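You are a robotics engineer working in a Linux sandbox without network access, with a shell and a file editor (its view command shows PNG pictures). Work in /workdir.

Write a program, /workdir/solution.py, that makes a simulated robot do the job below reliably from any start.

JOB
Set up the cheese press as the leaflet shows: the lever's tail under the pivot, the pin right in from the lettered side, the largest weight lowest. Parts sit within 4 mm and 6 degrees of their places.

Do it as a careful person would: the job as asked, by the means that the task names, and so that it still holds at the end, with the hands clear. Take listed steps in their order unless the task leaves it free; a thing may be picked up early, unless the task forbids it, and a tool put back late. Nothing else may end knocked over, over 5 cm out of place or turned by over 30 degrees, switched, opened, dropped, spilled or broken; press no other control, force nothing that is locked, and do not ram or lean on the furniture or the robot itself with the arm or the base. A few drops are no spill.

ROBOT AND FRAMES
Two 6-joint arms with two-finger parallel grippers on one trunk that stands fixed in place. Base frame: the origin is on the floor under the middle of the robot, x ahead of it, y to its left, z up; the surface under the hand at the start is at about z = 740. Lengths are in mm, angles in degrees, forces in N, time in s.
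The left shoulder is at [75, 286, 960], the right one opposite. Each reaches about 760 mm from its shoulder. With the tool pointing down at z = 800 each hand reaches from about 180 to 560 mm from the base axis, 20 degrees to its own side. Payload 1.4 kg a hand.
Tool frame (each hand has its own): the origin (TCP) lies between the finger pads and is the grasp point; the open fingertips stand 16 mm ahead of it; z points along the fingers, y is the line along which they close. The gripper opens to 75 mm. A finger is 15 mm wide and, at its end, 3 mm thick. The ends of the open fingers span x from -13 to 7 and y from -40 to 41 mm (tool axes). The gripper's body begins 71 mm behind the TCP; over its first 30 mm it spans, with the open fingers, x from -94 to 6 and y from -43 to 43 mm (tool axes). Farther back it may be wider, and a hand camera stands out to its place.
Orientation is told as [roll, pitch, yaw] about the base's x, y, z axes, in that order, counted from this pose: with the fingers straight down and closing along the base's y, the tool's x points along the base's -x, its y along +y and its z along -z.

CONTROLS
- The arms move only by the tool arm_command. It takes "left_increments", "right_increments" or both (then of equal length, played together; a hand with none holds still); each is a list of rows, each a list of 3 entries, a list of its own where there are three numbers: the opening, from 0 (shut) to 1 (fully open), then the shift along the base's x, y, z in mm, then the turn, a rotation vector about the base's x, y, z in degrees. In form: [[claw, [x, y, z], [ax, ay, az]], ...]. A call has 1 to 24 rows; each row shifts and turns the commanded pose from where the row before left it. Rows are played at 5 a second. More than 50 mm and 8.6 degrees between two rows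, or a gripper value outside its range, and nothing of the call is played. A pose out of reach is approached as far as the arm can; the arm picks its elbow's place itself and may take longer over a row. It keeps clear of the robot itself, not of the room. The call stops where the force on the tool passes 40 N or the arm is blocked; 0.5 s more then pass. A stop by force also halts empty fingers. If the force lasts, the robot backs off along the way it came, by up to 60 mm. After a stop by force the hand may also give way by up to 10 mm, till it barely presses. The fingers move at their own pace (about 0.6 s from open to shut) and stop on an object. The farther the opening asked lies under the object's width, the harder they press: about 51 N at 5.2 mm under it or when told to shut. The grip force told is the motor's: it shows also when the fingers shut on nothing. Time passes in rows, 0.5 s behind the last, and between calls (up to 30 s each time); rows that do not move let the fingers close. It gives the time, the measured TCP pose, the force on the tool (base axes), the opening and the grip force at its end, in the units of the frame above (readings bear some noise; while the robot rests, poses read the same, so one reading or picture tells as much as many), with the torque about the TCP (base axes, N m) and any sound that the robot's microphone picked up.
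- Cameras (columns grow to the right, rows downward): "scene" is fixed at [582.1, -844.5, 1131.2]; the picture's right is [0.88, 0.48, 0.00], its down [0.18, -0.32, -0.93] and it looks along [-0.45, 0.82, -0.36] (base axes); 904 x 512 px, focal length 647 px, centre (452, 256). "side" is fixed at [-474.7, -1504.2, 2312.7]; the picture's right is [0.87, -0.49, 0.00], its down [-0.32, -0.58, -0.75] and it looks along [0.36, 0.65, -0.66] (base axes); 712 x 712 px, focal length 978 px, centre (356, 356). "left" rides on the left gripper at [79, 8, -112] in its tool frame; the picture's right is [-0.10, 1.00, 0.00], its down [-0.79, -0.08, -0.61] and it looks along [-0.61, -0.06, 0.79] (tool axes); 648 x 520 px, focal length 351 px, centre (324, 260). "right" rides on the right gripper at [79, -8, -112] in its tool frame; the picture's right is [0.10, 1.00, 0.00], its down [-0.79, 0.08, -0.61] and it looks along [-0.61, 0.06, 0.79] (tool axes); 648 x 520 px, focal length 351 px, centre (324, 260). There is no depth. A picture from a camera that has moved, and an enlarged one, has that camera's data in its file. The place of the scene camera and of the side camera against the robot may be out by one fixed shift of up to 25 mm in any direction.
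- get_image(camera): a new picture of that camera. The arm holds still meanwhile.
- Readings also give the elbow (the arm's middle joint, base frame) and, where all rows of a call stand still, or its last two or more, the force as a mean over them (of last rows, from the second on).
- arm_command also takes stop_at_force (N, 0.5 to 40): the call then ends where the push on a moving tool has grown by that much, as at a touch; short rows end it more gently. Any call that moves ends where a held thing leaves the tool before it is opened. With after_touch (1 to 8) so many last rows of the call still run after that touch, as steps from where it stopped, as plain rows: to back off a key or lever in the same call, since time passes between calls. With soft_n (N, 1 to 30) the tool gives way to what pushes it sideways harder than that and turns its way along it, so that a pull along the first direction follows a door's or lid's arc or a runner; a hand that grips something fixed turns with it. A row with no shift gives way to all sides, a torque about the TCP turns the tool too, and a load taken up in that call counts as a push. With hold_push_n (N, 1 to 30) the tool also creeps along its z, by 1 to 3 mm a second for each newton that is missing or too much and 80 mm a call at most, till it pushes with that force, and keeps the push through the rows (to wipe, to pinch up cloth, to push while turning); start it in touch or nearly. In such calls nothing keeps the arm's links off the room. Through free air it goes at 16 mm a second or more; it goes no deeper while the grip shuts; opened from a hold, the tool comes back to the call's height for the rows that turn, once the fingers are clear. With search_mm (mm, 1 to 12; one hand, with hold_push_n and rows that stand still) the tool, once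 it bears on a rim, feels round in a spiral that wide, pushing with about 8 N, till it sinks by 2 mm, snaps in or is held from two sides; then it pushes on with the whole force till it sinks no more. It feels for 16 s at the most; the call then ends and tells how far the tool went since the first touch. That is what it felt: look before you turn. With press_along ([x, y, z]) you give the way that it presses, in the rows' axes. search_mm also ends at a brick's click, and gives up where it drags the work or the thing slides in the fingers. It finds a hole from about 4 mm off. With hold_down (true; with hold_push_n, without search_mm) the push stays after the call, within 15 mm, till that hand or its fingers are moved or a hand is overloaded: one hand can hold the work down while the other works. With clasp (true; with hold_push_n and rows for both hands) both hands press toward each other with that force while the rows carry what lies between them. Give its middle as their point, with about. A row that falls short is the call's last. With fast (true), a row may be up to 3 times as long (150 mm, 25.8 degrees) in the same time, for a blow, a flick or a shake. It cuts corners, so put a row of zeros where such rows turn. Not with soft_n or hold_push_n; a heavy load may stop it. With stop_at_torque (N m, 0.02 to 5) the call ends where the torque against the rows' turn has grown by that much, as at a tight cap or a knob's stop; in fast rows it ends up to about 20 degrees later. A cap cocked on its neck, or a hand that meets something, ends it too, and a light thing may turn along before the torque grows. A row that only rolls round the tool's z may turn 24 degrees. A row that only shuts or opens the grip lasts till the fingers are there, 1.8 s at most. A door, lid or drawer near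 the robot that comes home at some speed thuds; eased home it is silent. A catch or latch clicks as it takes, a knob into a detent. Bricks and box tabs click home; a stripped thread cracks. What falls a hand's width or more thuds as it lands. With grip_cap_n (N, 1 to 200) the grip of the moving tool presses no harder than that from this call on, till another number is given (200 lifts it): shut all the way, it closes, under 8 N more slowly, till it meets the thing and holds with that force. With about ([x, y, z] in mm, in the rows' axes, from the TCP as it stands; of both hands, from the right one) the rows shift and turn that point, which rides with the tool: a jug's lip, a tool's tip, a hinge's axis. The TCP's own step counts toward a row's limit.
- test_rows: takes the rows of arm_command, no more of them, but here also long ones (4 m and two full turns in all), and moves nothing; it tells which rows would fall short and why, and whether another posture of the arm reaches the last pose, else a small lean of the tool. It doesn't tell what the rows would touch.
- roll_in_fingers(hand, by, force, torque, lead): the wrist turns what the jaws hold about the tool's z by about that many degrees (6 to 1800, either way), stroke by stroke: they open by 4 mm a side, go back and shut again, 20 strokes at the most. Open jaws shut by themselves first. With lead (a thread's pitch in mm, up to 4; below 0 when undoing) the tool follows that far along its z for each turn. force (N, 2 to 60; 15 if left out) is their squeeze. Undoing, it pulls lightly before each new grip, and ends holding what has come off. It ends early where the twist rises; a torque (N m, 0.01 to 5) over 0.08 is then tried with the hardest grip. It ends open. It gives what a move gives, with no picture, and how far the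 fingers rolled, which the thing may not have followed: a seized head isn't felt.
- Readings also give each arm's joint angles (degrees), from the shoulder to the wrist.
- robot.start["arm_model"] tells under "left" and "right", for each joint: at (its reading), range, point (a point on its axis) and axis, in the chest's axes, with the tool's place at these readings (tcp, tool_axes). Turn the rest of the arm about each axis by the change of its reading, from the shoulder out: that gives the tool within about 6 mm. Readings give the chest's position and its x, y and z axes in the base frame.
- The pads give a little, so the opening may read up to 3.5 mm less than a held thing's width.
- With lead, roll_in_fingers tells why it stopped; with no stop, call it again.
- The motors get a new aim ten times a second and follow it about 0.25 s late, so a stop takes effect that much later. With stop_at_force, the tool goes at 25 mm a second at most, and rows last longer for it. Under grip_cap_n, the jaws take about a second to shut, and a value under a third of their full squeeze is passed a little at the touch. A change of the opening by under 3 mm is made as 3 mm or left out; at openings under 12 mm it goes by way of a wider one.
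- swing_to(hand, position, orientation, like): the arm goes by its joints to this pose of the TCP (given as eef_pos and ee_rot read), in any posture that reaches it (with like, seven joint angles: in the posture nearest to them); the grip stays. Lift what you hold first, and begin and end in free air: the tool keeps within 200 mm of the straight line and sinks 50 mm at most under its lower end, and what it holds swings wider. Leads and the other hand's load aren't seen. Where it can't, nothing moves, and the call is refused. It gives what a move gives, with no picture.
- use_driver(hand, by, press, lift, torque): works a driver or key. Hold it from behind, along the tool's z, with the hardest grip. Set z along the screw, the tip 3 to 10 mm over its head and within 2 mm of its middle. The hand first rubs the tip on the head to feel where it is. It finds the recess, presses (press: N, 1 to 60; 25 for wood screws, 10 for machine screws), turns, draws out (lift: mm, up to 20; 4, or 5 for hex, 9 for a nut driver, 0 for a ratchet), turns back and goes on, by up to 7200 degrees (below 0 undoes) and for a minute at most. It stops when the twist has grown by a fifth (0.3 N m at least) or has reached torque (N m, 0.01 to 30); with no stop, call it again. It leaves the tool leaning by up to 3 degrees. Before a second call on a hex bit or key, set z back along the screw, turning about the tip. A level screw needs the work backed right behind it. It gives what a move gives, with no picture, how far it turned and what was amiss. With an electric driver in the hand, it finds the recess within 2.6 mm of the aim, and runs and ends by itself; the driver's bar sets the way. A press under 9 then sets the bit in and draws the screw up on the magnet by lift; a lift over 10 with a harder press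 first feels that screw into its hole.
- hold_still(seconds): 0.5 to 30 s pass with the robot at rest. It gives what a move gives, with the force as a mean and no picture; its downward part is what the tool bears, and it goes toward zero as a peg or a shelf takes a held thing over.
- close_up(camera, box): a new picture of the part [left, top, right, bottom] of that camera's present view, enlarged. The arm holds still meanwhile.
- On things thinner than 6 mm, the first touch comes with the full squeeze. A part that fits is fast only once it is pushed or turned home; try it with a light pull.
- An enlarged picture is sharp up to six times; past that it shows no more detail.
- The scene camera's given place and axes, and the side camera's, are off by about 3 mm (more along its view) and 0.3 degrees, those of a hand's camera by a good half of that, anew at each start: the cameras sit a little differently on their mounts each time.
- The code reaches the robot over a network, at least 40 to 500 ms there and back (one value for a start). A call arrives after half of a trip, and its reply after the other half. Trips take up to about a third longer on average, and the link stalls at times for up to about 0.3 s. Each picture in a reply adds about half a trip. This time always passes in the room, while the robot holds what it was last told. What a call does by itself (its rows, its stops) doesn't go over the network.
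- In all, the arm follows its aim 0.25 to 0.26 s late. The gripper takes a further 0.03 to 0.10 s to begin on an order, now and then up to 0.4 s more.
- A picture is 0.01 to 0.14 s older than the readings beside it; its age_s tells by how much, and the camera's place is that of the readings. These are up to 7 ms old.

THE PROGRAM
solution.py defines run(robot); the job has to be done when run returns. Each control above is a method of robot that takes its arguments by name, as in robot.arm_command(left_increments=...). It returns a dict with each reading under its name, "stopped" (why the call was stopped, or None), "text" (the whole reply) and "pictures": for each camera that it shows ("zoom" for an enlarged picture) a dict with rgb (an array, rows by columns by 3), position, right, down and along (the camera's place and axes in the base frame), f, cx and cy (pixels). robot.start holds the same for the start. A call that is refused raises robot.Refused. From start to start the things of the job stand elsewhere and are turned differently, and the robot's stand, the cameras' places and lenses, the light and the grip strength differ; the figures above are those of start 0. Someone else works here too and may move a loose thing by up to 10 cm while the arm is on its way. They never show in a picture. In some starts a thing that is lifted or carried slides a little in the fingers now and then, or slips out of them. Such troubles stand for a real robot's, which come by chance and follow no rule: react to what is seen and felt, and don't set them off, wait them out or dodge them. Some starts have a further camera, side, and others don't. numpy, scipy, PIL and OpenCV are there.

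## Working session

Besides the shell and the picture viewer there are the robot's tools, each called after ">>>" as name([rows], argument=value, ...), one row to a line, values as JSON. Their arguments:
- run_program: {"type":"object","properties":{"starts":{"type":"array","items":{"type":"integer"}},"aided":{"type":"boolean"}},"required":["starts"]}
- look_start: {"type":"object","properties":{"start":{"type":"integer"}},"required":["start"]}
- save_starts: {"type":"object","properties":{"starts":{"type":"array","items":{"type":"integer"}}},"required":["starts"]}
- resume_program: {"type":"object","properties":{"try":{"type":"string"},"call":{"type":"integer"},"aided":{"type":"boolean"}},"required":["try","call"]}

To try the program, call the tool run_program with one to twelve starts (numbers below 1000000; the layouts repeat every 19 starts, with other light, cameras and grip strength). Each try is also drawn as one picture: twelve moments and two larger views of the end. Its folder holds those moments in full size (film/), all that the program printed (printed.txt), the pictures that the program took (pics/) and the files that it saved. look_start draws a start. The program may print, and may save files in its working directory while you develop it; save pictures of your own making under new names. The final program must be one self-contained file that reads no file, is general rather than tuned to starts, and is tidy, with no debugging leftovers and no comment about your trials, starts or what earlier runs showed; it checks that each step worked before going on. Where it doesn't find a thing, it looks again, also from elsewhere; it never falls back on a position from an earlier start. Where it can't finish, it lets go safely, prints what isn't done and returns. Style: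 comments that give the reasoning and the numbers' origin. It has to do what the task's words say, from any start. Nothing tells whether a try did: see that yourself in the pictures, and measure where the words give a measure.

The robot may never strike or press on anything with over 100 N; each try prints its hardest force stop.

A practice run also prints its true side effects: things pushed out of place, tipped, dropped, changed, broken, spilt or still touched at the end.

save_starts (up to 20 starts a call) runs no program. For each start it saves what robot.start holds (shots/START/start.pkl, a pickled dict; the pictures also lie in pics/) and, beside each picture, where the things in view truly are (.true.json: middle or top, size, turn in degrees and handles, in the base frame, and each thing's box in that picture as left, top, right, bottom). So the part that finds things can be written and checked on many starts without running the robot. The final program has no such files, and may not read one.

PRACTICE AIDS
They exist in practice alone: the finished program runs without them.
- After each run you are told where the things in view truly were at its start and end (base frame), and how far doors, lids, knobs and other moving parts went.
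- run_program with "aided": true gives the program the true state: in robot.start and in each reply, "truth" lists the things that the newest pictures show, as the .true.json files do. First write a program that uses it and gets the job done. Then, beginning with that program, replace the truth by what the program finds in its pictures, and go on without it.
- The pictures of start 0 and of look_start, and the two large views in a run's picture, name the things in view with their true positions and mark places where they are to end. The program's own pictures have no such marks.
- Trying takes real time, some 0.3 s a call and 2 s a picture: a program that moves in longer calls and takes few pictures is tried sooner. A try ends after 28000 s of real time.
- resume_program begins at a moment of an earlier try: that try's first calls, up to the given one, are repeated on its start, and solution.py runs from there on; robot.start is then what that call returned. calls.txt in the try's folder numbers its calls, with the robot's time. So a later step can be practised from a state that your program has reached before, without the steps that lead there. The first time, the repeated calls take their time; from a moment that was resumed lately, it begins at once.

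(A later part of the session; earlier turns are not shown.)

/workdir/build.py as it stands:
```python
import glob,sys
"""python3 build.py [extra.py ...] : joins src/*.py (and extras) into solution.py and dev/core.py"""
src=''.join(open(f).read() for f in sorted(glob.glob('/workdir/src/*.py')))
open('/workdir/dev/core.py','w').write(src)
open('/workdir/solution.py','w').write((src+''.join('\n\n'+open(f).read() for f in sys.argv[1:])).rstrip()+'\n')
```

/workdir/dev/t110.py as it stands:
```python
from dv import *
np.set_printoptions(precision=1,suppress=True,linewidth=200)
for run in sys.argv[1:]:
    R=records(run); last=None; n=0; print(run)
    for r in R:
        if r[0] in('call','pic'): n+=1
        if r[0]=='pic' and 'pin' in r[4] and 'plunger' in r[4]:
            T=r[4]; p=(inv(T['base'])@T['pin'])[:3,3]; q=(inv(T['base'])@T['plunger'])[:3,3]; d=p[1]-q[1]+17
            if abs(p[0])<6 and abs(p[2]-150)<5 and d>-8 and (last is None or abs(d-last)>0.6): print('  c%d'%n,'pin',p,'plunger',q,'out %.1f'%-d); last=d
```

>>> run_program(starts=[2014,3057,2019,3060,3061,3062,3063,3064,3065,3068,3072,3073], aided=true)

```text
start 2014: the program ran to its end; ended at 1249 s after 641 calls; force stops 0; side effects: none; picture: runs/039_start2014/film.png
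truly, at the start (base frame, mm): cheese press base middle [330.0, -42.0, 832.0], turned -87.0 degrees; whey pan middle [222.0, 231.0, 759.0], turned -88.0 degrees; draining plate middle [376.0, 237.0, 760.0], turned -88.0 degrees; cheese mold middle [213.0, -296.0, 784.0], turned -32.0 degrees; curd follower middle [335.0, -305.0, 768.0], turned -90.0 degrees; forked plunger middle [420.0, -305.0, 788.0], turned -90.0 degrees; press lever middle [292.0, 349.0, 787.0], turned 2.0 degrees; plunger pin middle [207.0, -417.0, 759.0], turned -90.0 degrees; large iron weight middle [285.0, -417.0, 757.0], turned -90.0 degrees; medium iron weight middle [355.0, -417.0, 757.0], turned -90.0 degrees; small iron weight middle [459.0, -382.0, 756.0], turned 131.0 degrees; cheese press parts board middle [305.0, -355.0, 752.0], turned -90.0 degrees; cheese press parts board middle [295.0, 264.0, 749.0], turned -88.0 degrees; cheese press leaflet middle [581.0, -13.0, 873.0], turned -90.0 degrees; blue t-shirt middle [485.0, -616.0, 768.0], its own corners (two of the hem, then the upper outer ends) [[422.0, -598.0, 742.0], [451.0, -685.0, 742.0], [481.0, -712.0, 741.0], [441.0, -534.0, 741.0]], the middle of its top edge [585.0, -637.0, 742.0], 20% lying open
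truly, at the end (base frame, mm): cheese press base middle [330.0, -42.0, 832.0], turned -87.0 degrees; whey pan middle [327.0, 8.0, 771.0], turned -96.0 degrees; draining plate middle [327.0, 9.0, 776.0], turned -131.0 degrees; cheese mold middle [328.0, 10.0, 805.0], turned -158.0 degrees; curd follower middle [329.0, 10.0, 833.0], turned 138.0 degrees; forked plunger middle [329.0, 9.0, 865.0], turned 93.0 degrees; press lever middle [330.0, -41.0, 913.0], turned -87.0 degrees; plunger pin middle [322.0, 8.0, 889.0], turned -88.0 degrees; large iron weight middle [336.0, -162.0, 907.0], turned -30.0 degrees; medium iron weight middle [336.0, -162.0, 921.0], turned -42.0 degrees; small iron weight middle [336.0, -162.0, 935.0], turned -118.0 degrees; cheese press parts board middle [305.0, -355.0, 752.0], turned -90.0 degrees; cheese press parts board middle [295.0, 264.0, 749.0], turned -88.0 degrees; blue t-shirt middle [485.0, -616.0, 768.0], its own corners (two of the hem, then the upper outer ends) [[422.0, -598.0, 742.0], [451.0, -685.0, 742.0], [481.0, -712.0, 741.0], [441.0, -534.0, 741.0]], the middle of its top edge [585.0, -637.0, 742.0], 20% lying open
The cheese press is set up.

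start 3057: the program ran to its end; ended at 1164 s after 603 calls; force stops 0; side effects: none; picture: runs/039_start3057/film.png
truly, at the start (base frame, mm): cheese press base middle [395.0, -96.0, 832.0], turned -79.0 degrees; whey pan middle [243.0, 198.0, 759.0], turned 84.0 degrees; draining plate middle [426.0, 179.0, 760.0], turned -95.0 degrees; cheese mold middle [270.0, -360.0, 784.0], turned -90.0 degrees; curd follower middle [385.0, -355.0, 768.0], turned -90.0 degrees; forked plunger middle [470.0, -355.0, 788.0], turned -90.0 degrees; press lever middle [354.0, 300.0, 787.0], turned -5.0 degrees; plunger pin middle [257.0, -467.0, 759.0], turned -90.0 degrees; large iron weight middle [335.0, -467.0, 757.0], turned -90.0 degrees; medium iron weight middle [405.0, -467.0, 757.0], turned -90.0 degrees; small iron weight middle [465.0, -467.0, 757.0], turned -90.0 degrees; cheese press parts board middle [355.0, -405.0, 752.0], turned -90.0 degrees; cheese press parts board middle [349.0, 215.0, 749.0], turned -95.0 degrees; cheese press leaflet middle [631.0, -97.0, 873.0], turned -91.0 degrees; blue t-shirt middle [535.0, -666.0, 768.0], its own corners (two of the hem, then the upper outer ends) [[472.0, -648.0, 742.0], [501.0, -735.0, 742.0], [531.0, -762.0, 741.0], [491.0, -584.0, 741.0]], the middle of its top edge [635.0, -687.0, 742.0], 20% lying open
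truly, at the end (base frame, mm): cheese press base middle [395.0, -96.0, 832.0], turned -79.0 degrees; whey pan middle [387.0, -47.0, 771.0], turned -38.0 degrees; draining plate middle [386.0, -47.0, 776.0], turned -12.0 degrees; cheese mold middle [387.0, -46.0, 805.0], turned -80.0 degrees; curd follower middle [386.0, -46.0, 834.0], turned 131.0 degrees; forked plunger middle [386.0, -47.0, 865.0], turned 101.0 degrees; press lever middle [395.0, -96.0, 913.0], turned -79.0 degrees; plunger pin middle [381.0, -48.0, 889.0], turned -81.0 degrees; large iron weight middle [417.0, -215.0, 907.0], turned -169.0 degrees; medium iron weight middle [418.0, -215.0, 921.0], turned -125.0 degrees; small iron weight middle [417.0, -216.0, 935.0], turned -12.0 degrees; cheese press parts board middle [355.0, -405.0, 752.0], turned -90.0 degrees; cheese press parts board middle [349.0, 215.0, 749.0], turned -95.0 degrees; blue t-shirt middle [535.0, -666.0, 768.0], its own corners (two of the hem, then the upper outer ends) [[472.0, -648.0, 742.0], [501.0, -735.0, 742.0], [531.0, -762.0, 741.0], [491.0, -584.0, 741.0]], the middle of its top edge [635.0, -687.0, 742.0], 20% lying open
The cheese press is set up.

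start 2019: the program ran to its end; ended at 1376 s after 865 calls; force stops 0; side effects: none; picture: runs/039_start2019/film.png
truly, at the start (base frame, mm): cheese press base middle [446.0, 39.0, 832.0], turned -1.0 degrees; whey pan middle [371.0, 383.0, 759.0], turned -93.0 degrees; draining plate middle [504.0, 275.0, 757.0], turned 174.0 degrees; cheese mold middle [325.0, -166.0, 784.0], turned -12.0 degrees; curd follower middle [485.0, -155.0, 768.0], turned -90.0 degrees; forked plunger middle [570.0, -155.0, 788.0], turned -90.0 degrees; press lever middle [452.0, 494.0, 787.0], turned -3.0 degrees; plunger pin middle [357.0, -267.0, 759.0], turned -90.0 degrees; large iron weight middle [435.0, -267.0, 757.0], turned -90.0 degrees; medium iron weight middle [505.0, -267.0, 757.0], turned -90.0 degrees; small iron weight middle [584.0, -277.0, 757.0], turned -49.0 degrees; cheese press parts board middle [455.0, -205.0, 752.0], turned -90.0 degrees; cheese press parts board middle [448.0, 409.0, 749.0], turned -93.0 degrees; blue t-shirt middle [635.0, -466.0, 768.0], its own corners (two of the hem, then the upper outer ends) [[572.0, -448.0, 742.0], [601.0, -535.0, 742.0], [631.0, -562.0, 741.0], [591.0, -384.0, 741.0]], the middle of its top edge [735.0, -487.0, 742.0], 20% lying open
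truly, at the end (base frame, mm): cheese press base middle [446.0, 39.0, 832.0], turned -1.0 degrees; whey pan middle [396.0, 40.0, 771.0], turned -93.0 degrees; draining plate middle [397.0, 39.0, 776.0], turned -21.0 degrees; cheese mold middle [398.0, 38.0, 805.0], turned 35.0 degrees; curd follower middle [397.0, 39.0, 834.0], turned -73.0 degrees; forked plunger middle [398.0, 39.0, 865.0], turned 0.0 degrees; press lever middle [446.0, 39.0, 913.0], turned -1.0 degrees; plunger pin middle [397.0, 33.0, 889.0], turned -12.0 degrees; large iron weight middle [568.0, 37.0, 907.0], turned -121.0 degrees; medium iron weight middle [568.0, 38.0, 921.0], turned -92.0 degrees; small iron weight middle [568.0, 37.0, 935.0], turned -51.0 degrees; cheese press parts board middle [448.0, 409.0, 749.0], turned -93.0 degrees; cheese press parts board middle [455.0, -205.0, 752.0], turned -90.0 degrees; blue t-shirt middle [635.0, -466.0, 768.0], its own corners (two of the hem, then the upper outer ends) [[572.0, -448.0, 742.0], [601.0, -535.0, 742.0], [631.0, -562.0, 741.0], [591.0, -384.0, 741.0]], the middle of its top edge [735.0, -487.0, 742.0], 20% lying open
The cheese press is set up.

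start 3060: the program ran to its end; ended at 1651 s after 887 calls; force stops 0; side effects: none; picture: runs/039_start3060/film.png
truly, at the start (base frame, mm): cheese press base middle [448.0, 54.0, 832.0], turned -99.0 degrees; whey pan middle [374.0, 327.0, 759.0], turned -90.0 degrees; draining plate middle [519.0, 340.0, 760.0], turned -84.0 degrees; cheese mold middle [338.0, -193.0, 784.0], turned 87.0 degrees; curd follower middle [485.0, -205.0, 768.0], turned -90.0 degrees; forked plunger middle [570.0, -205.0, 788.0], turned -90.0 degrees; press lever middle [449.0, 441.0, 787.0], turned 0.0 degrees; plunger pin middle [357.0, -317.0, 759.0], turned -90.0 degrees; large iron weight middle [435.0, -317.0, 757.0], turned -90.0 degrees; medium iron weight middle [505.0, -317.0, 757.0], turned -90.0 degrees; small iron weight middle [574.0, -307.0, 757.0], turned -99.0 degrees; cheese press parts board middle [455.0, -255.0, 752.0], turned -90.0 degrees; cheese press parts board middle [449.0, 356.0, 749.0], turned -90.0 degrees; blue t-shirt middle [635.0, -516.0, 768.0], its own corners (two of the hem, then the upper outer ends) [[572.0, -498.0, 742.0], [601.0, -585.0, 742.0], [631.0, -612.0, 741.0], [591.0, -434.0, 741.0]], the middle of its top edge [735.0, -537.0, 742.0], 20% lying open
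truly, at the end (base frame, mm): cheese press base middle [448.0, 54.0, 832.0], turned -99.0 degrees; whey pan middle [455.0, 104.0, 771.0], turned -68.0 degrees; draining plate middle [456.0, 105.0, 776.0], turned -137.0 degrees; cheese mold middle [457.0, 105.0, 805.0], turned 113.0 degrees; curd follower middle [456.0, 106.0, 833.0], turned -24.0 degrees; forked plunger middle [456.0, 105.0, 865.0], turned -98.0 degrees; press lever middle [448.0, 54.0, 913.0], turned -99.0 degrees; plunger pin middle [450.0, 105.0, 889.0], turned -99.0 degrees; large iron weight middle [429.0, -66.0, 907.0], turned -144.0 degrees; medium iron weight middle [429.0, -66.0, 921.0], turned -104.0 degrees; small iron weight middle [429.0, -65.0, 935.0], turned 41.0 degrees; cheese press parts board middle [449.0, 356.0, 749.0], turned -90.0 degrees; cheese press parts board middle [455.0, -255.0, 752.0], turned -90.0 degrees; blue t-shirt middle [635.0, -516.0, 768.0], its own corners (two of the hem, then the upper outer ends) [[572.0, -498.0, 742.0], [601.0, -585.0, 742.0], [631.0, -612.0, 741.0], [591.0, -434.0, 741.0]], the middle of its top edge [735.0, -537.0, 742.0], 20% lying open
The cheese press is set up.

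start 3061: the program ran to its end; ended at 1321 s after 700 calls; force stops 0; side effects: none; picture: runs/039_start3061/film.png
truly, at the start (base frame, mm): cheese press base middle [506.0, -51.0, 832.0], turned -88.0 degrees; whey pan middle [419.0, 237.0, 759.0], turned -92.0 degrees; draining plate middle [574.0, 232.0, 760.0], turned -92.0 degrees; cheese mold middle [391.0, -301.0, 784.0], turned 35.0 degrees; curd follower middle [551.0, -282.0, 768.0], turned 108.0 degrees; forked plunger middle [650.0, -343.0, 788.0], turned -26.0 degrees; press lever middle [497.0, 350.0, 787.0], turned -2.0 degrees; plunger pin middle [407.0, -417.0, 759.0], turned -90.0 degrees; large iron weight middle [485.0, -417.0, 757.0], turned -90.0 degrees; medium iron weight middle [555.0, -417.0, 757.0], turned -90.0 degrees; small iron weight middle [644.0, -435.0, 757.0], turned 148.0 degrees; cheese press parts board middle [495.0, 265.0, 749.0], turned -92.0 degrees; cheese press parts board middle [505.0, -355.0, 752.0], turned -90.0 degrees
truly, at the end (base frame, mm): cheese press base middle [506.0, -51.0, 832.0], turned -88.0 degrees; whey pan middle [504.0, -2.0, 771.0], turned -64.0 degrees; draining plate middle [505.0, -1.0, 776.0], turned -62.0 degrees; cheese mold middle [505.0, 0.0, 805.0], turned 60.0 degrees; curd follower middle [504.0, 0.0, 833.0], turned 106.0 degrees; forked plunger middle [505.0, -1.0, 865.0], turned 93.0 degrees; press lever middle [506.0, -51.0, 913.0], turned -89.0 degrees; plunger pin middle [499.0, -2.0, 889.0], turned -87.0 degrees; large iron weight middle [509.0, -173.0, 907.0], turned -44.0 degrees; medium iron weight middle [508.0, -172.0, 921.0], turned -43.0 degrees; small iron weight middle [509.0,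 -172.0, 935.0], turned -120.0 degrees; cheese press parts board middle [505.0, -355.0, 752.0], turned -90.0 degrees; cheese press parts board middle [495.0, 265.0, 749.0], turned -92.0 degrees
The cheese press is set up.

start 3062: the program ran to its end; ended at 1117 s after 544 calls; force stops 0; side effects: none; picture: runs/039_start3062/film.png
truly, at the start (base frame, mm): cheese press base middle [491.0, -71.0, 832.0], turned -5.0 degrees; whey pan middle [386.0, 212.0, 759.0], turned -57.0 degrees; draining plate middle [551.0, 216.0, 760.0], turned -90.0 degrees; cheese mold middle [403.0, -307.0, 784.0], turned -177.0 degrees; curd follower middle [535.0, -305.0, 768.0], turned -90.0 degrees; forked plunger middle [620.0, -305.0, 788.0], turned -90.0 degrees; press lever middle [471.0, 331.0, 787.0], turned 0.0 degrees; plunger pin middle [407.0, -417.0, 759.0], turned -90.0 degrees; large iron weight middle [485.0, -417.0, 757.0], turned -90.0 degrees; medium iron weight middle [555.0, -417.0, 757.0], turned -90.0 degrees; small iron weight middle [632.0, -361.0, 757.0], turned 32.0 degrees; cheese press parts board middle [471.0, 246.0, 749.0], turned -90.0 degrees; cheese press parts board middle [505.0, -355.0, 752.0], turned -90.0 degrees
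truly, at the end (base frame, mm): cheese press base middle [491.0, -71.0, 832.0], turned -5.0 degrees; whey pan middle [442.0, -66.0, 771.0], turned -66.0 degrees; draining plate middle [441.0, -65.0, 776.0], turned -142.0 degrees; cheese mold middle [442.0, -65.0, 805.0], turned -99.0 degrees; curd follower middle [441.0, -66.0, 833.0], turned -48.0 degrees; forked plunger middle [441.0, -66.0, 865.0], turned -5.0 degrees; press lever middle [491.0, -70.0, 913.0], turned -5.0 degrees; plunger pin middle [441.0, -72.0, 889.0], turned -8.0 degrees; large iron weight middle [611.0, -81.0, 907.0], turned -139.0 degrees; medium iron weight middle [612.0, -82.0, 921.0], turned -95.0 degrees; small iron weight middle [612.0, -82.0, 935.0], turned 103.0 degrees; cheese press parts board middle [505.0, -355.0, 752.0], turned -90.0 degrees; cheese press parts board middle [471.0, 246.0, 749.0], turned -90.0 degrees
The cheese press is set up.

start 3063: the program ran to its end; ended at 1567 s after 829 calls; force stops 0; side effects: none; picture: runs/039_start3063/film.png
truly, at the start (base frame, mm): cheese press base middle [438.0, -52.0, 832.0], turned 176.0 degrees; whey pan middle [340.0, 240.0, 759.0], turned -56.0 degrees; draining plate middle [519.0, 223.0, 760.0], turned -99.0 degrees; cheese mold middle [385.0, -268.0, 784.0], turned 88.0 degrees; curd follower middle [487.0, -248.0, 768.0], turned -90.0 degrees; forked plunger middle [572.0, -248.0, 788.0], turned -90.0 degrees; press lever middle [457.0, 349.0, 787.0], turned -9.0 degrees; plunger pin middle [359.0, -359.0, 759.0], turned -90.0 degrees; large iron weight middle [437.0, -359.0, 757.0], turned -90.0 degrees; medium iron weight middle [507.0, -360.0, 757.0], turned -90.0 degrees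; small iron weight middle [567.0, -360.0, 757.0], turned -90.0 degrees; cheese press parts board middle [444.0, 265.0, 749.0], turned -99.0 degrees; cheese press parts board middle [457.0, -298.0, 752.0], turned -90.0 degrees
truly, at the end (base frame, mm): cheese press base middle [438.0, -52.0, 832.0], turned 176.0 degrees; whey pan middle [488.0, -55.0, 771.0], turned -69.0 degrees; draining plate middle [489.0, -54.0, 776.0], turned -105.0 degrees; cheese mold middle [490.0, -54.0, 805.0], turned -116.0 degrees; curd follower middle [490.0, -54.0, 833.0], turned 49.0 degrees; forked plunger middle [489.0, -54.0, 865.0], turned -3.0 degrees; press lever middle [438.0, -51.0, 913.0], turned 176.0 degrees; plunger pin middle [489.0, -48.0, 889.0], turned 175.0 degrees; large iron weight middle [317.0, -44.0, 907.0], turned -155.0 degrees; medium iron weight middle [318.0, -44.0, 921.0], turned -110.0 degrees; small iron weight middle [318.0, -43.0, 935.0], turned -95.0 degrees; cheese press parts board middle [457.0, -297.0, 752.0], turned -90.0 degrees; cheese press parts board middle [444.0, 265.0, 749.0], turned -99.0 degrees
The cheese press is set up.

start 3064: the program ran to its end; ended at 828 s after 500 calls; force stops 0; side effects: none; picture: runs/039_start3064/film.png
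truly, at the start (base frame, mm): cheese press base middle [446.0, 39.0, 832.0], turned -1.0 degrees; whey pan middle [371.0, 383.0, 759.0], turned -93.0 degrees; draining plate middle [504.0, 275.0, 757.0], turned 174.0 degrees; cheese mold middle [325.0, -166.0, 784.0], turned -12.0 degrees; curd follower middle [485.0, -155.0, 768.0], turned -90.0 degrees; forked plunger middle [570.0, -155.0, 788.0], turned -90.0 degrees; press lever middle [452.0, 494.0, 787.0], turned -3.0 degrees; plunger pin middle [357.0, -267.0, 759.0], turned -90.0 degrees; large iron weight middle [435.0, -267.0, 757.0], turned -90.0 degrees; medium iron weight middle [505.0, -267.0, 757.0], turned -90.0 degrees; small iron weight middle [584.0, -277.0, 757.0], turned -49.0 degrees; cheese press parts board middle [448.0, 409.0, 749.0], turned -93.0 degrees; cheese press parts board middle [455.0, -205.0, 752.0], turned -90.0 degrees; blue t-shirt middle [635.0, -466.0, 768.0], its own corners (two of the hem, then the upper outer ends) [[572.0, -448.0, 742.0], [601.0, -535.0, 742.0], [631.0, -562.0, 741.0], [591.0, -384.0, 741.0]], the middle of its top edge [735.0, -487.0, 742.0], 20% lying open; cheese press leaflet middle [725.0, 27.0, 873.0], turned -90.0 degrees
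truly, at the end (base frame, mm): cheese press base middle [446.0, 39.0, 832.0], turned -1.0 degrees; whey pan middle [396.0, 40.0, 771.0], turned -92.0 degrees; draining plate middle [396.0, 40.0, 776.0], turned 22.0 degrees; cheese mold middle [396.0, 41.0, 805.0], turned 37.0 degrees; curd follower middle [395.0, 40.0, 833.0], turned -74.0 degrees; forked plunger middle [395.0, 40.0, 865.0], turned 0.0 degrees; press lever middle [445.0, 39.0, 913.0], turned 0.0 degrees; plunger pin middle [396.0, 34.0, 889.0], turned -1.0 degrees; large iron weight middle [566.0, 39.0, 907.0], turned -120.0 degrees; medium iron weight middle [567.0, 38.0, 921.0], turned -90.0 degrees; small iron weight middle [567.0, 38.0, 935.0], turned -96.0 degrees; cheese press parts board middle [448.0, 409.0, 749.0], turned -93.0 degrees; cheese press parts board middle [455.0, -205.0, 752.0], turned -90.0 degrees; blue t-shirt middle [635.0, -466.0, 768.0], its own corners (two of the hem, then the upper outer ends) [[572.0, -448.0, 742.0], [601.0, -535.0, 742.0], [631.0, -562.0, 741.0], [591.0, -384.0, 741.0]], the middle of its top edge [735.0, -487.0, 742.0], 20% lying open
The cheese press is set up.

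start 3065: the program ran to its end; ended at 1213 s after 639 calls; force stops 0; side effects: none; picture: runs/039_start3065/film.png
truly, at the start (base frame, mm): cheese press base middle [437.0, 53.0, 832.0], turned -169.0 degrees; whey pan middle [369.0, 322.0, 759.0], turned -71.0 degrees; draining plate middle [522.0, 290.0, 760.0], turned 1.0 degrees; cheese mold middle [370.0, -210.0, 784.0], turned -90.0 degrees; curd follower middle [484.0, -188.0, 768.0], turned -111.0 degrees; forked plunger middle [570.0, -205.0, 788.0], turned -90.0 degrees; press lever middle [425.0, 454.0, 787.0], turned 5.0 degrees; plunger pin middle [357.0, -317.0, 759.0], turned -90.0 degrees; large iron weight middle [435.0, -317.0, 757.0], turned -90.0 degrees; medium iron weight middle [505.0, -317.0, 757.0], turned -90.0 degrees; small iron weight middle [594.0, -329.0, 757.0], turned -177.0 degrees; cheese press parts board middle [434.0, 369.0, 749.0], turned -85.0 degrees; cheese press parts board middle [455.0, -255.0, 752.0], turned -90.0 degrees; blue t-shirt middle [635.0, -516.0, 768.0], its own corners (two of the hem, then the upper outer ends) [[572.0, -498.0, 742.0], [601.0, -585.0, 742.0], [631.0, -612.0, 741.0], [591.0, -433.0, 741.0]], the middle of its top edge [735.0, -537.0, 742.0], 20% lying open
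truly, at the end (base frame, mm): cheese press base middle [437.0, 53.0, 832.0], turned -169.0 degrees; whey pan middle [486.0, 63.0, 771.0], turned -77.0 degrees; draining plate middle [487.0, 63.0, 776.0], turned 60.0 degrees; cheese mold middle [487.0, 62.0, 805.0], turned -67.0 degrees; curd follower middle [487.0, 63.0, 833.0], turned -23.0 degrees; forked plunger middle [486.0, 63.0, 865.0], turned -169.0 degrees; press lever middle [436.0, 53.0, 913.0], turned -169.0 degrees; plunger pin middle [484.0, 68.0, 889.0], turned -170.0 degrees; large iron weight middle [317.0, 31.0, 907.0], turned -154.0 degrees; medium iron weight middle [317.0, 31.0, 921.0], turned -151.0 degrees; small iron weight middle [318.0, 31.0, 935.0], turned 15.0 degrees; cheese press parts board middle [434.0, 369.0, 749.0], turned -85.0 degrees; cheese press parts board middle [455.0, -255.0, 752.0], turned -90.0 degrees
The cheese press is set up.

start 3068: the program ran to its end; ended at 1206 s after 564 calls; force stops 0; side effects: none; picture: runs/039_start3068/film.png
truly, at the start (base frame, mm): cheese press base middle [430.0, -45.0, 832.0], turned -87.0 degrees; whey pan middle [322.0, 238.0, 759.0], turned -91.0 degrees; draining plate middle [477.0, 236.0, 760.0], turned -91.0 degrees; cheese mold middle [320.0, -310.0, 784.0], turned -90.0 degrees; curd follower middle [435.0, -305.0, 768.0], turned -90.0 degrees; forked plunger middle [528.0, -335.0, 788.0], turned 19.0 degrees; press lever middle [398.0, 352.0, 787.0], turned -1.0 degrees; plunger pin middle [307.0, -417.0, 759.0], turned -90.0 degrees; large iron weight middle [385.0, -417.0, 757.0], turned -90.0 degrees; medium iron weight middle [457.0, -404.0, 757.0], turned 77.0 degrees; small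 iron weight middle [528.0, -413.0, 757.0], turned -94.0 degrees; cheese press parts board middle [405.0, -355.0, 752.0], turned -90.0 degrees; cheese press parts board middle [398.0, 267.0, 749.0], turned -91.0 degrees; cheese press leaflet middle [684.0, -80.0, 873.0], turned -95.0 degrees
truly, at the end (base frame, mm): cheese press base middle [430.0, -45.0, 832.0], turned -87.0 degrees; whey pan middle [426.0, 5.0, 771.0], turned -60.0 degrees; draining plate middle [427.0, 5.0, 776.0], turned -57.0 degrees; cheese mold middle [427.0, 6.0, 805.0], turned -50.0 degrees; curd follower middle [427.0, 6.0, 833.0], turned -87.0 degrees; forked plunger middle [427.0, 6.0, 865.0], turned 94.0 degrees; press lever middle [430.0, -44.0, 913.0], turned -87.0 degrees; plunger pin middle [421.0, 5.0, 889.0], turned -88.0 degrees; large iron weight middle [437.0, -165.0, 907.0], turned -11.0 degrees; medium iron weight middle [437.0, -166.0, 921.0], turned -9.0 degrees; small iron weight middle [436.0, -165.0, 935.0], turned 164.0 degrees; cheese press parts board middle [405.0, -355.0, 752.0], turned -90.0 degrees; cheese press parts board middle [398.0, 267.0, 749.0], turned -91.0 degrees; blue t-shirt middle [585.0, -616.0, 768.0], its own corners (two of the hem, then the upper outer ends) [[522.0, -598.0, 742.0], [551.0, -685.0, 742.0], [581.0, -712.0, 741.0], [541.0, -534.0, 741.0]], the middle of its top edge [685.0, -637.0, 742.0], 20% lying open
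The cheese press is set up.

start 3072: the program ran to its end; ended at 997 s after 577 calls; force stops 0; side effects: none; picture: runs/039_start3072/film.png
truly, at the start (base frame, mm): cheese press base middle [483.0, 60.0, 832.0], turned -92.0 degrees; whey pan middle [364.0, 305.0, 759.0], turned 88.0 degrees; draining plate middle [516.0, 323.0, 760.0], turned 176.0 degrees; cheese mold middle [369.0, -217.0, 784.0], turned -88.0 degrees; curd follower middle [488.0, -196.0, 768.0], turned 7.0 degrees; forked plunger middle [569.0, -203.0, 788.0], turned -88.0 degrees; press lever middle [446.0, 442.0, 787.0], turned 1.0 degrees; plunger pin middle [361.0, -324.0, 759.0], turned -88.0 degrees; large iron weight middle [439.0, -321.0, 757.0], turned -88.0 degrees; medium iron weight middle [509.0, -318.0, 757.0], turned -88.0 degrees; small iron weight middle [602.0, -259.0, 757.0], turned 46.0 degrees; cheese press parts board middle [448.0, 357.0, 749.0], turned -89.0 degrees; cheese press parts board middle [456.0, -258.0, 752.0], turned -88.0 degrees; blue t-shirt middle [635.0, -516.0, 768.0], its own corners (two of the hem, then the upper outer ends) [[572.0, -498.0, 742.0], [601.0, -585.0, 742.0], [631.0, -612.0, 741.0], [591.0, -434.0, 741.0]], the middle of its top edge [735.0, -537.0, 742.0], 20% lying open
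truly, at the end (base frame, mm): cheese press base middle [483.0, 60.0, 832.0], turned -92.0 degrees; whey pan middle [485.0, 110.0, 771.0], turned 100.0 degrees; draining plate middle [485.0, 111.0, 776.0], turned -169.0 degrees; cheese mold middle [486.0, 112.0, 805.0], turned -9.0 degrees; curd follower middle [487.0, 111.0, 833.0], turned 34.0 degrees; forked plunger middle [487.0, 111.0, 865.0], turned -92.0 degrees; press lever middle [484.0, 60.0, 913.0], turned -93.0 degrees; plunger pin middle [481.0, 110.0, 889.0], turned -94.0 degrees; large iron weight middle [478.0, -60.0, 907.0], turned 0.0 degrees; medium iron weight middle [477.0, -61.0, 921.0], turned -151.0 degrees; small iron weight middle [478.0, -61.0, 935.0], turned 90.0 degrees; cheese press parts board middle [448.0, 357.0, 749.0], turned -89.0 degrees; cheese press parts board middle [456.0, -258.0, 752.0], turned -88.0 degrees; blue t-shirt middle [635.0, -516.0, 768.0], its own corners (two of the hem, then the upper outer ends) [[572.0, -498.0, 742.0], [601.0, -585.0, 742.0], [631.0, -612.0, 741.0], [591.0, -434.0, 741.0]], the middle of its top edge [735.0, -537.0, 742.0], 20% lying open
The cheese press is set up.

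start 3073: the program ran to its end; ended at 1453 s after 764 calls; force stops 0; side effects: none; picture: runs/039_start3073/film.png
truly, at the start (base frame, mm): cheese press base middle [402.0, -55.0, 832.0], turned -92.0 degrees; whey pan middle [318.0, 230.0, 759.0], turned -135.0 degrees; draining plate middle [481.0, 238.0, 760.0], turned -90.0 degrees; cheese mold middle [315.0, -315.0, 784.0], turned -86.0 degrees; curd follower middle [429.0, -302.0, 768.0], turned -86.0 degrees; forked plunger middle [514.0, -297.0, 788.0], turned -86.0 degrees; press lever middle [400.0, 353.0, 787.0], turned 0.0 degrees; plunger pin middle [309.0, -423.0, 759.0], turned -86.0 degrees; large iron weight middle [387.0, -417.0, 757.0], turned -86.0 degrees; medium iron weight middle [457.0, -413.0, 757.0], turned -86.0 degrees; small iron weight middle [541.0, -385.0, 757.0], turned -124.0 degrees; cheese press parts board middle [403.0, -354.0, 752.0], turned -86.0 degrees; cheese press parts board middle [401.0, 268.0, 749.0], turned -90.0 degrees; cheese press leaflet middle [684.0, -43.0, 873.0], turned -88.0 degrees
truly, at the end (base frame, mm): cheese press base middle [402.0, -55.0, 832.0], turned -92.0 degrees; whey pan middle [403.0, -5.0, 771.0], turned -111.0 degrees; draining plate middle [403.0, -4.0, 776.0], turned -63.0 degrees; cheese mold middle [404.0, -3.0, 805.0], turned -50.0 degrees; curd follower middle [403.0, -4.0, 833.0], turned 135.0 degrees; forked plunger middle [403.0, -4.0, 865.0], turned 89.0 degrees; press lever middle [401.0, -55.0, 913.0], turned -92.0 degrees; plunger pin middle [398.0, -6.0, 889.0], turned -93.0 degrees; large iron weight middle [397.0, -177.0, 907.0], turned -177.0 degrees; medium iron weight middle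 [398.0, -176.0, 921.0], turned 152.0 degrees; small iron weight middle [398.0, -177.0, 935.0], turned -155.0 degrees; cheese press parts board middle [403.0, -354.0, 752.0], turned -86.0 degrees; cheese press parts board middle [401.0, 268.0, 749.0], turned -90.0 degrees; blue t-shirt middle [585.0, -616.0, 768.0], its own corners (two of the hem, then the upper outer ends) [[522.0, -598.0, 742.0], [551.0, -685.0, 742.0], [581.0, -712.0, 741.0], [541.0, -534.0, 741.0]], the middle of its top edge [685.0, -637.0, 742.0], 20% lying open
The cheese press is set up.
```

```bash
cd /workdir; for s in 2014 3057 2019 3060 3061 3062 3063 3064 3065 3068 3072 3073; do echo "== $s: retreats $(grep -c retreat runs/039_start$s/log.txt) pushes $(grep -c '== push' runs/039_start$s/log.txt) stops $(grep -c STOP runs/039_start$s/log.txt)"; grep PRINT runs/039_start$s/log.txt | cut -c1-130; done; cat dev/truthlib.py; cat dev/endcheck.py
```

```text
== 2014: retreats 4 pushes 2 stops 0
3557 1248.8 c641 PRINT The cheese press is set up.
== 3057: retreats 1 pushes 0 stops 1
1709 513.5 c256 PRINT lever: the lever has slid in the fingers
1885 599.7 c296 PRINT lever: the right arm stopped short (stopped in row 7 (right hand): the held thing left the tool; the command
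3114 1163.5 c603 PRINT The cheese press is set up.
== 2019: retreats 8 pushes 10 stops 0
3723 1375.9 c865 PRINT The cheese press is set up.
== 3060: retreats 8 pushes 6 stops 4
 703 115.5 c38 PRINT pan: the left arm stopped short (stopped in row 7 (left hand): the held thing left the tool; the commanded po
 894 216.2 c85 PRINT plate: the left arm stopped short (stopped in row 7 (left hand): the held thing left the tool; the commanded 
1077 318.3 c132 PRINT mold: the right arm stopped short (stopped in row 15 (right hand): the held thing left the tool; the command
1153 365.2 c149 PRINT mold: the left arm stopped short (stopped in row 12 (left hand): the held thing left the tool; the commanded
3960 1649.9 c887 PRINT The cheese press is set up.
== 3061: retreats 3 pushes 1 stops 0
3362 1320.2 c700 PRINT The cheese press is set up.
== 3062: retreats 1 pushes 0 stops 0
2825 1116.2 c544 PRINT The cheese press is set up.
== 3063: retreats 6 pushes 3 stops 0
2259 625.3 c304 PRINT lever: the lever has slid in the fingers
4313 1566.6 c829 PRINT The cheese press is set up.
== 3064: retreats 0 pushes 0 stops 0
2564 827.5 c500 PRINT The cheese press is set up.
== 3065: retreats 0 pushes 0 stops 2
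1608 512.6 c274 PRINT lever: the left arm stopped short (stopped in row 5 (left hand): the held thing left the tool; the commanded
2551 958.9 c491 PRINT large weight: the right arm stopped short (stopped in row 9 (right hand): the held thing left the tool; the 
3088 1213.2 c639 PRINT The cheese press is set up.
== 3068: retreats 1 pushes 1 stops 0
2985 1204.8 c564 PRINT The cheese press is set up.
== 3072: retreats 1 pushes 0 stops 2
1211  87.6 c29 PRINT pan: the pan is not where it was
2612 714.6 c412 PRINT large weight: the right arm stopped short (stopped in row 6 (right hand): the held thing left the tool; the 
2660 747.3 c426 PRINT large weight: the right arm stopped short (stopped in row 7 (right hand): the held thing left the tool; the 
3163 996.8 c577 PRINT The cheese press is set up.
== 3073: retreats 6 pushes 3 stops 0
1661 518.5 c253 PRINT lever: the lever has slid in the fingers
2100 706.5 c355 PRINT lever: the lever has slid in the fingers
3543 1452.8 c764 PRINT The cheese press is set up.
import numpy as np
from scipy.spatial.transform import Rotation
def frame(p=(0,0,0),t=(0,0,0)):
    T=np.eye(4); T[:3,:3]=Rotation.from_rotvec(t,degrees=True).as_matrix(); T[:3,3]=p; return T
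NAMES={'cheese press base':'base','whey pan':'pan','draining plate':'plate','cheese mold':'mold','curd follower':'follower','forked plunger':'plunger','press lever':'lever','plunger pin':'pin','large iron weight':'large weight','medium iron weight':'medium weight','small iron weight':'small weight','cheese press leaflet':'leaflet'}
def truths(truth):
    P={}
    for t in truth:
        n=NAMES.get(t['name'])
        if t['name'].endswith('parts board'): n='right board' if t['size'][2]>20 else 'left board'
        if n=='pin': P[n]=frame(t['centre'],[0,0,t['yaw']+90])@frame([-12,0,0])
        elif n=='leaflet': P[n]=frame(t['centre'],[0,0,t['yaw']+90])@frame([-96.5,0,-t['size'][2]/2])
        elif n: P[n]=frame(t['centre'],[0,0,t['yaw']])@frame([{'base':-50,'lever':-49}.get(n,0),0,-t['size'][2]/2])
    return P
"""endcheck.py file: rows = start, base(x y yaw), pan, plate, mold, follower (x y), plunger, lever, pin (x y yaw), 3 weights (x y)"""
import sys,numpy as np
for l in open(sys.argv[1]):
    v=list(map(float,l.split())); s=int(v.pop(0)); bx,by,a=v[:3]; v=v[3:]
    c,sn=np.cos(np.radians(a)),np.sin(np.radians(a)); R=np.array([[c,sn],[-sn,c]]); o=np.array([bx,by])-50*np.array([c,sn]); out=[]; worst=0; wa=0
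    for n,k,nom in (('pan',2,(0,0)),('plate',2,(0,0)),('mold',2,(0,0)),('foll',2,(0,0)),('plung',3,(0,0)),('lever',3,(49,0)),('pin',3,(0,-5)),('L',2,(170,0)),('M',2,(170,0)),('S',2,(170,0))):
        p,v=v[:k],v[k:]; e=R@(np.array(p[:2])-o)-nom; worst=max(worst,np.hypot(*e)); t=''
        if k==3:
            d=(p[2]-a+90)%180-90 if n=='plung' else (p[2]-a+180)%360-180; wa=max(wa,abs(d)); t='/%+.0f°'%d
        out.append('%s %.1f%s'%(n,np.hypot(*e),t))
    print(s,' '.join(out),'| worst %.1f mm %.0f°'%(worst,wa))
```

```bash
cd /workdir; grep -n "FINAL\|UNDONE" runs/039_start2019/log.txt; cd dev; OMP_NUM_THREADS=1 python3 t110.py 039_start2019 | tail -30
```

```text
863:3723 1375.9 c865 FINAL pan true [-0.   0.1 22. ] est-true [ 1.4 -0.6 -0.6]
864:3723 1375.9 c865 FINAL plate true [ 1.  -0.9 26. ] est-true [ 0.7 -0.2 -0.3]
865:3723 1375.9 c865 FINAL mold true [ 2.  -1.8 31. ] est-true [-0.3  0.3  0.2]
866:3723 1375.9 c865 FINAL follower true [ 1.  -0.9 76. ] est-true [0.3 0.2 0.2]
867:3723 1375.9 c865 FINAL plunger true [ 2.  -0.8 87. ] est-true [ 0.1 -0.4  0.7]
868:3723 1375.9 c865 FINAL lever true [  1.   0. 136.] est-true [ 0.3 -0.5  1.8]
869:3723 1375.9 c865 FINAL pin true [ -1.2 -18.6 149. ] est-true [ 2.8 -0.3  0.6]
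870:3723 1375.9 c865 FINAL large weight true [172.    0.1 160. ] est-true [ 0.4 -0.7  0.5]
871:3723 1375.9 c865 FINAL medium weight true [172.    1.1 174. ] est-true [ 0.6 -1.4  0.5]
872:3723 1375.9 c865 FINAL small weight true [172.    0.1 188. ] est-true [ 0.5 -0.5  0.6]
873:3723 1375.9 c865 UNDONE []
039_start2019
  c652 pin [  2.  -24.8 150.5] plunger [ 2.  -0.8 88.5] out 7.0
  c655 pin [  2.1 -16.8 150.5] plunger [ 2.   0.2 88.5] out -0.0
  c690 pin [ -1.5 -17.9 151.5] plunger [ 1.   0.1 89.5] out 1.0
  c700 pin [ -1.4 -18.6 149.5] plunger [ 2.   0.2 88.5] out 1.8
  c740 pin [ -1.6 -18.5 149.5] plunger [ 2.  -0.8 88.5] out 0.7
  c749 pin [ -1.4 -18.6 149.5] plunger [ 2.   0.2 88.5] out 1.8
  c752 pin [ -1.6 -18.5 150.5] plunger [ 2.  -0.8 88.5] out 0.7
context after restart: recs >40MB lost; FALLS dict with plunger askew 26deg; take() loosens after failure; dev/res2.py = resume 308/317 without rec
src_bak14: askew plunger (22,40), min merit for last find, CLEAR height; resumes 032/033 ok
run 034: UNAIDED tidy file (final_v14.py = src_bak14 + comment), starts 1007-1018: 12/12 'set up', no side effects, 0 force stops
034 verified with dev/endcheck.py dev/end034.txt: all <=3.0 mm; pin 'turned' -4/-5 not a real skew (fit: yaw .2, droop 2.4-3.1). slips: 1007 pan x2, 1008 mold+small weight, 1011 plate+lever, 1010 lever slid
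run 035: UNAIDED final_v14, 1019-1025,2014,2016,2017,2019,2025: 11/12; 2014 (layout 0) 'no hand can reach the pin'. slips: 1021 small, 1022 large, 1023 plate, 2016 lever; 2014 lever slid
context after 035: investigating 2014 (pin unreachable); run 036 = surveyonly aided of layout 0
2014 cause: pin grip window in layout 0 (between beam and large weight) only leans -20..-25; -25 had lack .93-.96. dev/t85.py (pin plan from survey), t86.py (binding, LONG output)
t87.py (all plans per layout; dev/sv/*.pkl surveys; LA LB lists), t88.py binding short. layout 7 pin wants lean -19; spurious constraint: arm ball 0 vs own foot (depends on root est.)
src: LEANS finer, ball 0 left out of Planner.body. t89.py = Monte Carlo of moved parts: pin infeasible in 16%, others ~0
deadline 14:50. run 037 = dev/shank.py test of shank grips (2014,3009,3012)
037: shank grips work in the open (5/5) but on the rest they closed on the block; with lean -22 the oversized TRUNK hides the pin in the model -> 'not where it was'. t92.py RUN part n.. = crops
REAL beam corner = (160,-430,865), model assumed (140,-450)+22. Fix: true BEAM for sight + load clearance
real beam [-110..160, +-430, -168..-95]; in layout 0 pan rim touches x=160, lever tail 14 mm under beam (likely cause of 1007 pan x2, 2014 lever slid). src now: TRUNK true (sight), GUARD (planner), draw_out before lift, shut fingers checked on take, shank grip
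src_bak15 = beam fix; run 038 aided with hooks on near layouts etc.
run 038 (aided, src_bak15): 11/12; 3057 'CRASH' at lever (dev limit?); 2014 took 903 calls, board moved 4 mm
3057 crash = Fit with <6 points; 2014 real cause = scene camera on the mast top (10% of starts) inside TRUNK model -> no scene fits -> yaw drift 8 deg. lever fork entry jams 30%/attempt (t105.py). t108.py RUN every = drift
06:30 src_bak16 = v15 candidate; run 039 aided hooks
```

```bash
cd /workdir; python3 build.py; cp solution.py final_v15.py; grep -n "open(\|import os\|pickle\|truth" solution.py | head; cd dev; cat t100.py; grep -n "zoom#\|look#" ../runs/039_start2019/log.txt | awk '$0 ~ /pin:/' | tail -12 | cut -c1-200; sed -n '/c74[0-9]/,/c76[0-9]/p' ../runs/039_start2019/log.txt | cut -c1-170 | head -40
```

```text
"""t100.py RUN n n n: whole pictures with overlays"""
from dv import *
R=records(sys.argv[1]); ims=[]
for n in map(int,sys.argv[2:]):
    w,v,T=at_look(R,n); im=v.rgb
    if im.shape[1]!=648: im=cv2.resize(im,(648,int(648*im.shape[0]/im.shape[1]))); 
    ov=overlay(w,v,v.rgb,1,[k for k in ('lever','plunger','base','mold','follower') if k in w.mean]); ov=cv2.resize(ov,im.shape[1::-1])
    pad=lambda a: np.vstack([a,np.zeros((520-len(a),648,3),np.uint8)])
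    ims.append(np.vstack([pad(im),pad(ov)]))
cv2.imwrite('/workdir/m.png',np.hstack(ims)[...,::-1])
691:3197 1120.4 c691 zoom#390 l lever:0.83 plung:0.77 leafl:0.96 base:0.90 pin:0.47!
693:3206 1124.2 c693 look#391 l plung:0.77 leafl:0.88 rightB:0.85 mold:0.83 lever:0.78 pin:0.49! base:0.93 follo:0.67 holde:0.87 leftB:0.73 small:0.73
694:3210 1124.2 c694 zoom#392 l plung:0.83 lever:0.80 base:0.94 leafl:0.96 pin:0.50
696:3217 1127.7 c696 look#393 l plung:0.73 leafl:0.88 rightB:0.84 mold:0.82 base:0.93 lever:0.78 pin:0.50 follo:0.71 holde:0.84 small:0.76 leftB:0.66
697:3220 1127.7 c697 zoom#394 l plung:0.76 lever:0.79 base:0.94 leafl:0.95 pin:0.50
701:3228 1135.0 c700 look#395 l leafl:0.86 plung:0.73 rightB:0.87 base:0.96 lever:0.75 pin:0.46! leftB:0.75 holde:0.81 mold:0.79 small:0.80 mediu:0.89 follo:0.51
702:3230 1135.0 c701 zoom#396 s base:0.81 leafl:0.91 rightB:0.90 pan:0.81 mold:0.70 plate:0.74 plung:0.41! holde:0.84 follo:0.58 mediu:0.85 pin:0.48! lever:0.58 small:0.82 large:0.85 leftB:0.83
704:3234 1139.0 c703 look#397 l leafl:0.83 base:0.92 plung:0.69 rightB:0.88 lever:0.77 mold:0.78 follo:0.67 leftB:0.84 mediu:0.85 pin:0.51 holde:0.85 small:0.74 large:0.89 pan:0.82
705:3236 1139.0 c704 zoom#398 l plung:0.73 base:0.95 pin:0.53 leafl:0.96 lever:0.88 follo:0.71 mold:0.79 rightB:0.79
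772:3433 1252.9 c777 zoom#437 s base:0.75 leafl:0.90 rightB:0.89 leftB:0.84 pan:0.84 plate:0.72 mold:0.72 plung:0.64 lever:0.80 large:0.73 holde:0.85 follo:0.68 pin:0.57 small:0.82
825:3613 1327.6 c830 zoom#468 s base:0.76 leafl:0.90 rightB:0.89 leftB:0.81 pan:0.86 plate:0.69 plung:0.64 mold:0.72 lever:0.82 holde:0.85 pin:0.57 mediu:0.62 follo:0.67 large:0.77
861:3723 1375.9 c865 zoom#490 s base:0.77 pan:0.72 plung:0.72 mold:0.72 plate:0.73 rightB:0.88 pin:0.60 follo:0.64 lever:0.88
3322 1195.8 c740 look#417 r lever:0.75 leafl:0.90 large:0.59 leftB:0.83
3324 1195.8 c741 zoom#418 r lever:0.76 large:0.69 leafl:0.90
3324 1195.8 c741    step T was [-0.   0.3 -2.5] miss [-0.6 -0.1  0.3  0.   0.3  0. ] ex -2.2 lead [1.3 0.4 3.5] true [170.    0.1 195. ] est-true [ 0.8 -0.7  1.1] F [6.5,
3330 1199.1 c743 look#419 r lever:0.77 leafl:0.92 large:0.61 leftB:0.81
3332 1199.1 c744 zoom#420 r lever:0.76 large:0.74 leafl:0.90
3332 1199.1 c744    step T was [-0.5 -0.1 -7.8] miss [-0.6  0.  -0.5 -0.   0.3  0. ] ex -1.9 lead [1.7 0.6 3. ] true [170.    0.1 188. ] est-true [ 0.7 -0.6  0.7] F [3.5,
3337 1202.5 c746 look#421 r lever:0.76 leafl:0.90 large:0.62 leftB:0.94
3340 1202.5 c747 zoom#422 r lever:0.78 large:0.74 leafl:0.90
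3340 1202.5 c747    step T was [-0.6 -0.  -9.1] miss [ 0.3  0.  -3.8  0.1 -0.1  0.1] ex 1.4 lead [ 1.2  0.4 -0.8] true [171.    1.1 183. ] est-true [ 0.5 -1.   0.4] F [3.
3346 1205.4 c749 look#423 r lever:0.77 leafl:0.91 large:0.63 leftB:0.93
3349 1205.4 c750 zoom#424 r lever:0.80 large:0.75 leafl:0.89
3349 1205.4 c750    step T was [ 0.3  0.  -3.8] miss [ 0.4  0.3 -1.2  0.  -0.3  0.1] ex -1.2 lead [ 1.1 -0.  -1.1] true [171.    1.1 180. ] est-true [ 0.4 -0.8  0.8] F [2
3357 1209.0 c752 look#425 r lever:0.84 leafl:0.92 large:0.61 leftB:0.93
3359 1209.0 c753 zoom#426 r lever:0.80 large:0.74 leafl:0.87
3359 1209.0 c753    step T was [ 0.4  0.3 -9.6] miss [ 0.  -0.1 -1.1  0.1 -0.4  0.1] ex -1.2 lead [ 1.1  0.2 -2.2] true [171.    0.1 171. ] est-true [ 0.1 -0.2  1.2] F [2
3366 1212.2 c755 look#427 r lever:0.86 leafl:0.91 large:0.62 base:0.95 leftB:0.92
3368 1212.2 c756 zoom#428 r large:0.74 lever:0.79 leafl:0.85
3368 1212.2 c756    step T was [ 0.  -0.1 -9.5] miss [ 0.5 -0.3 -1.7  0.1 -0.5  0. ] ex -0.7 lead [ 0.5  0.3 -3.9] true [171.    1.1 164. ] est-true [ 0.6 -1.2  0.5] F [-
3373 1215.1 c757  grip 70.0 -> 69.9
3373 1215.1 c757    LEFT large weight true [171.    2.1 161. ] est-true [ 0.6 -2.5  3.5]
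3378 1219.0 c759 look#429 r leafl:0.91 large:0.74 lever:0.74 leftB:0.87
3379 1219.0 c760 zoom#430 s leafl:0.88 large:0.75 base:0.93 lever:0.80
```

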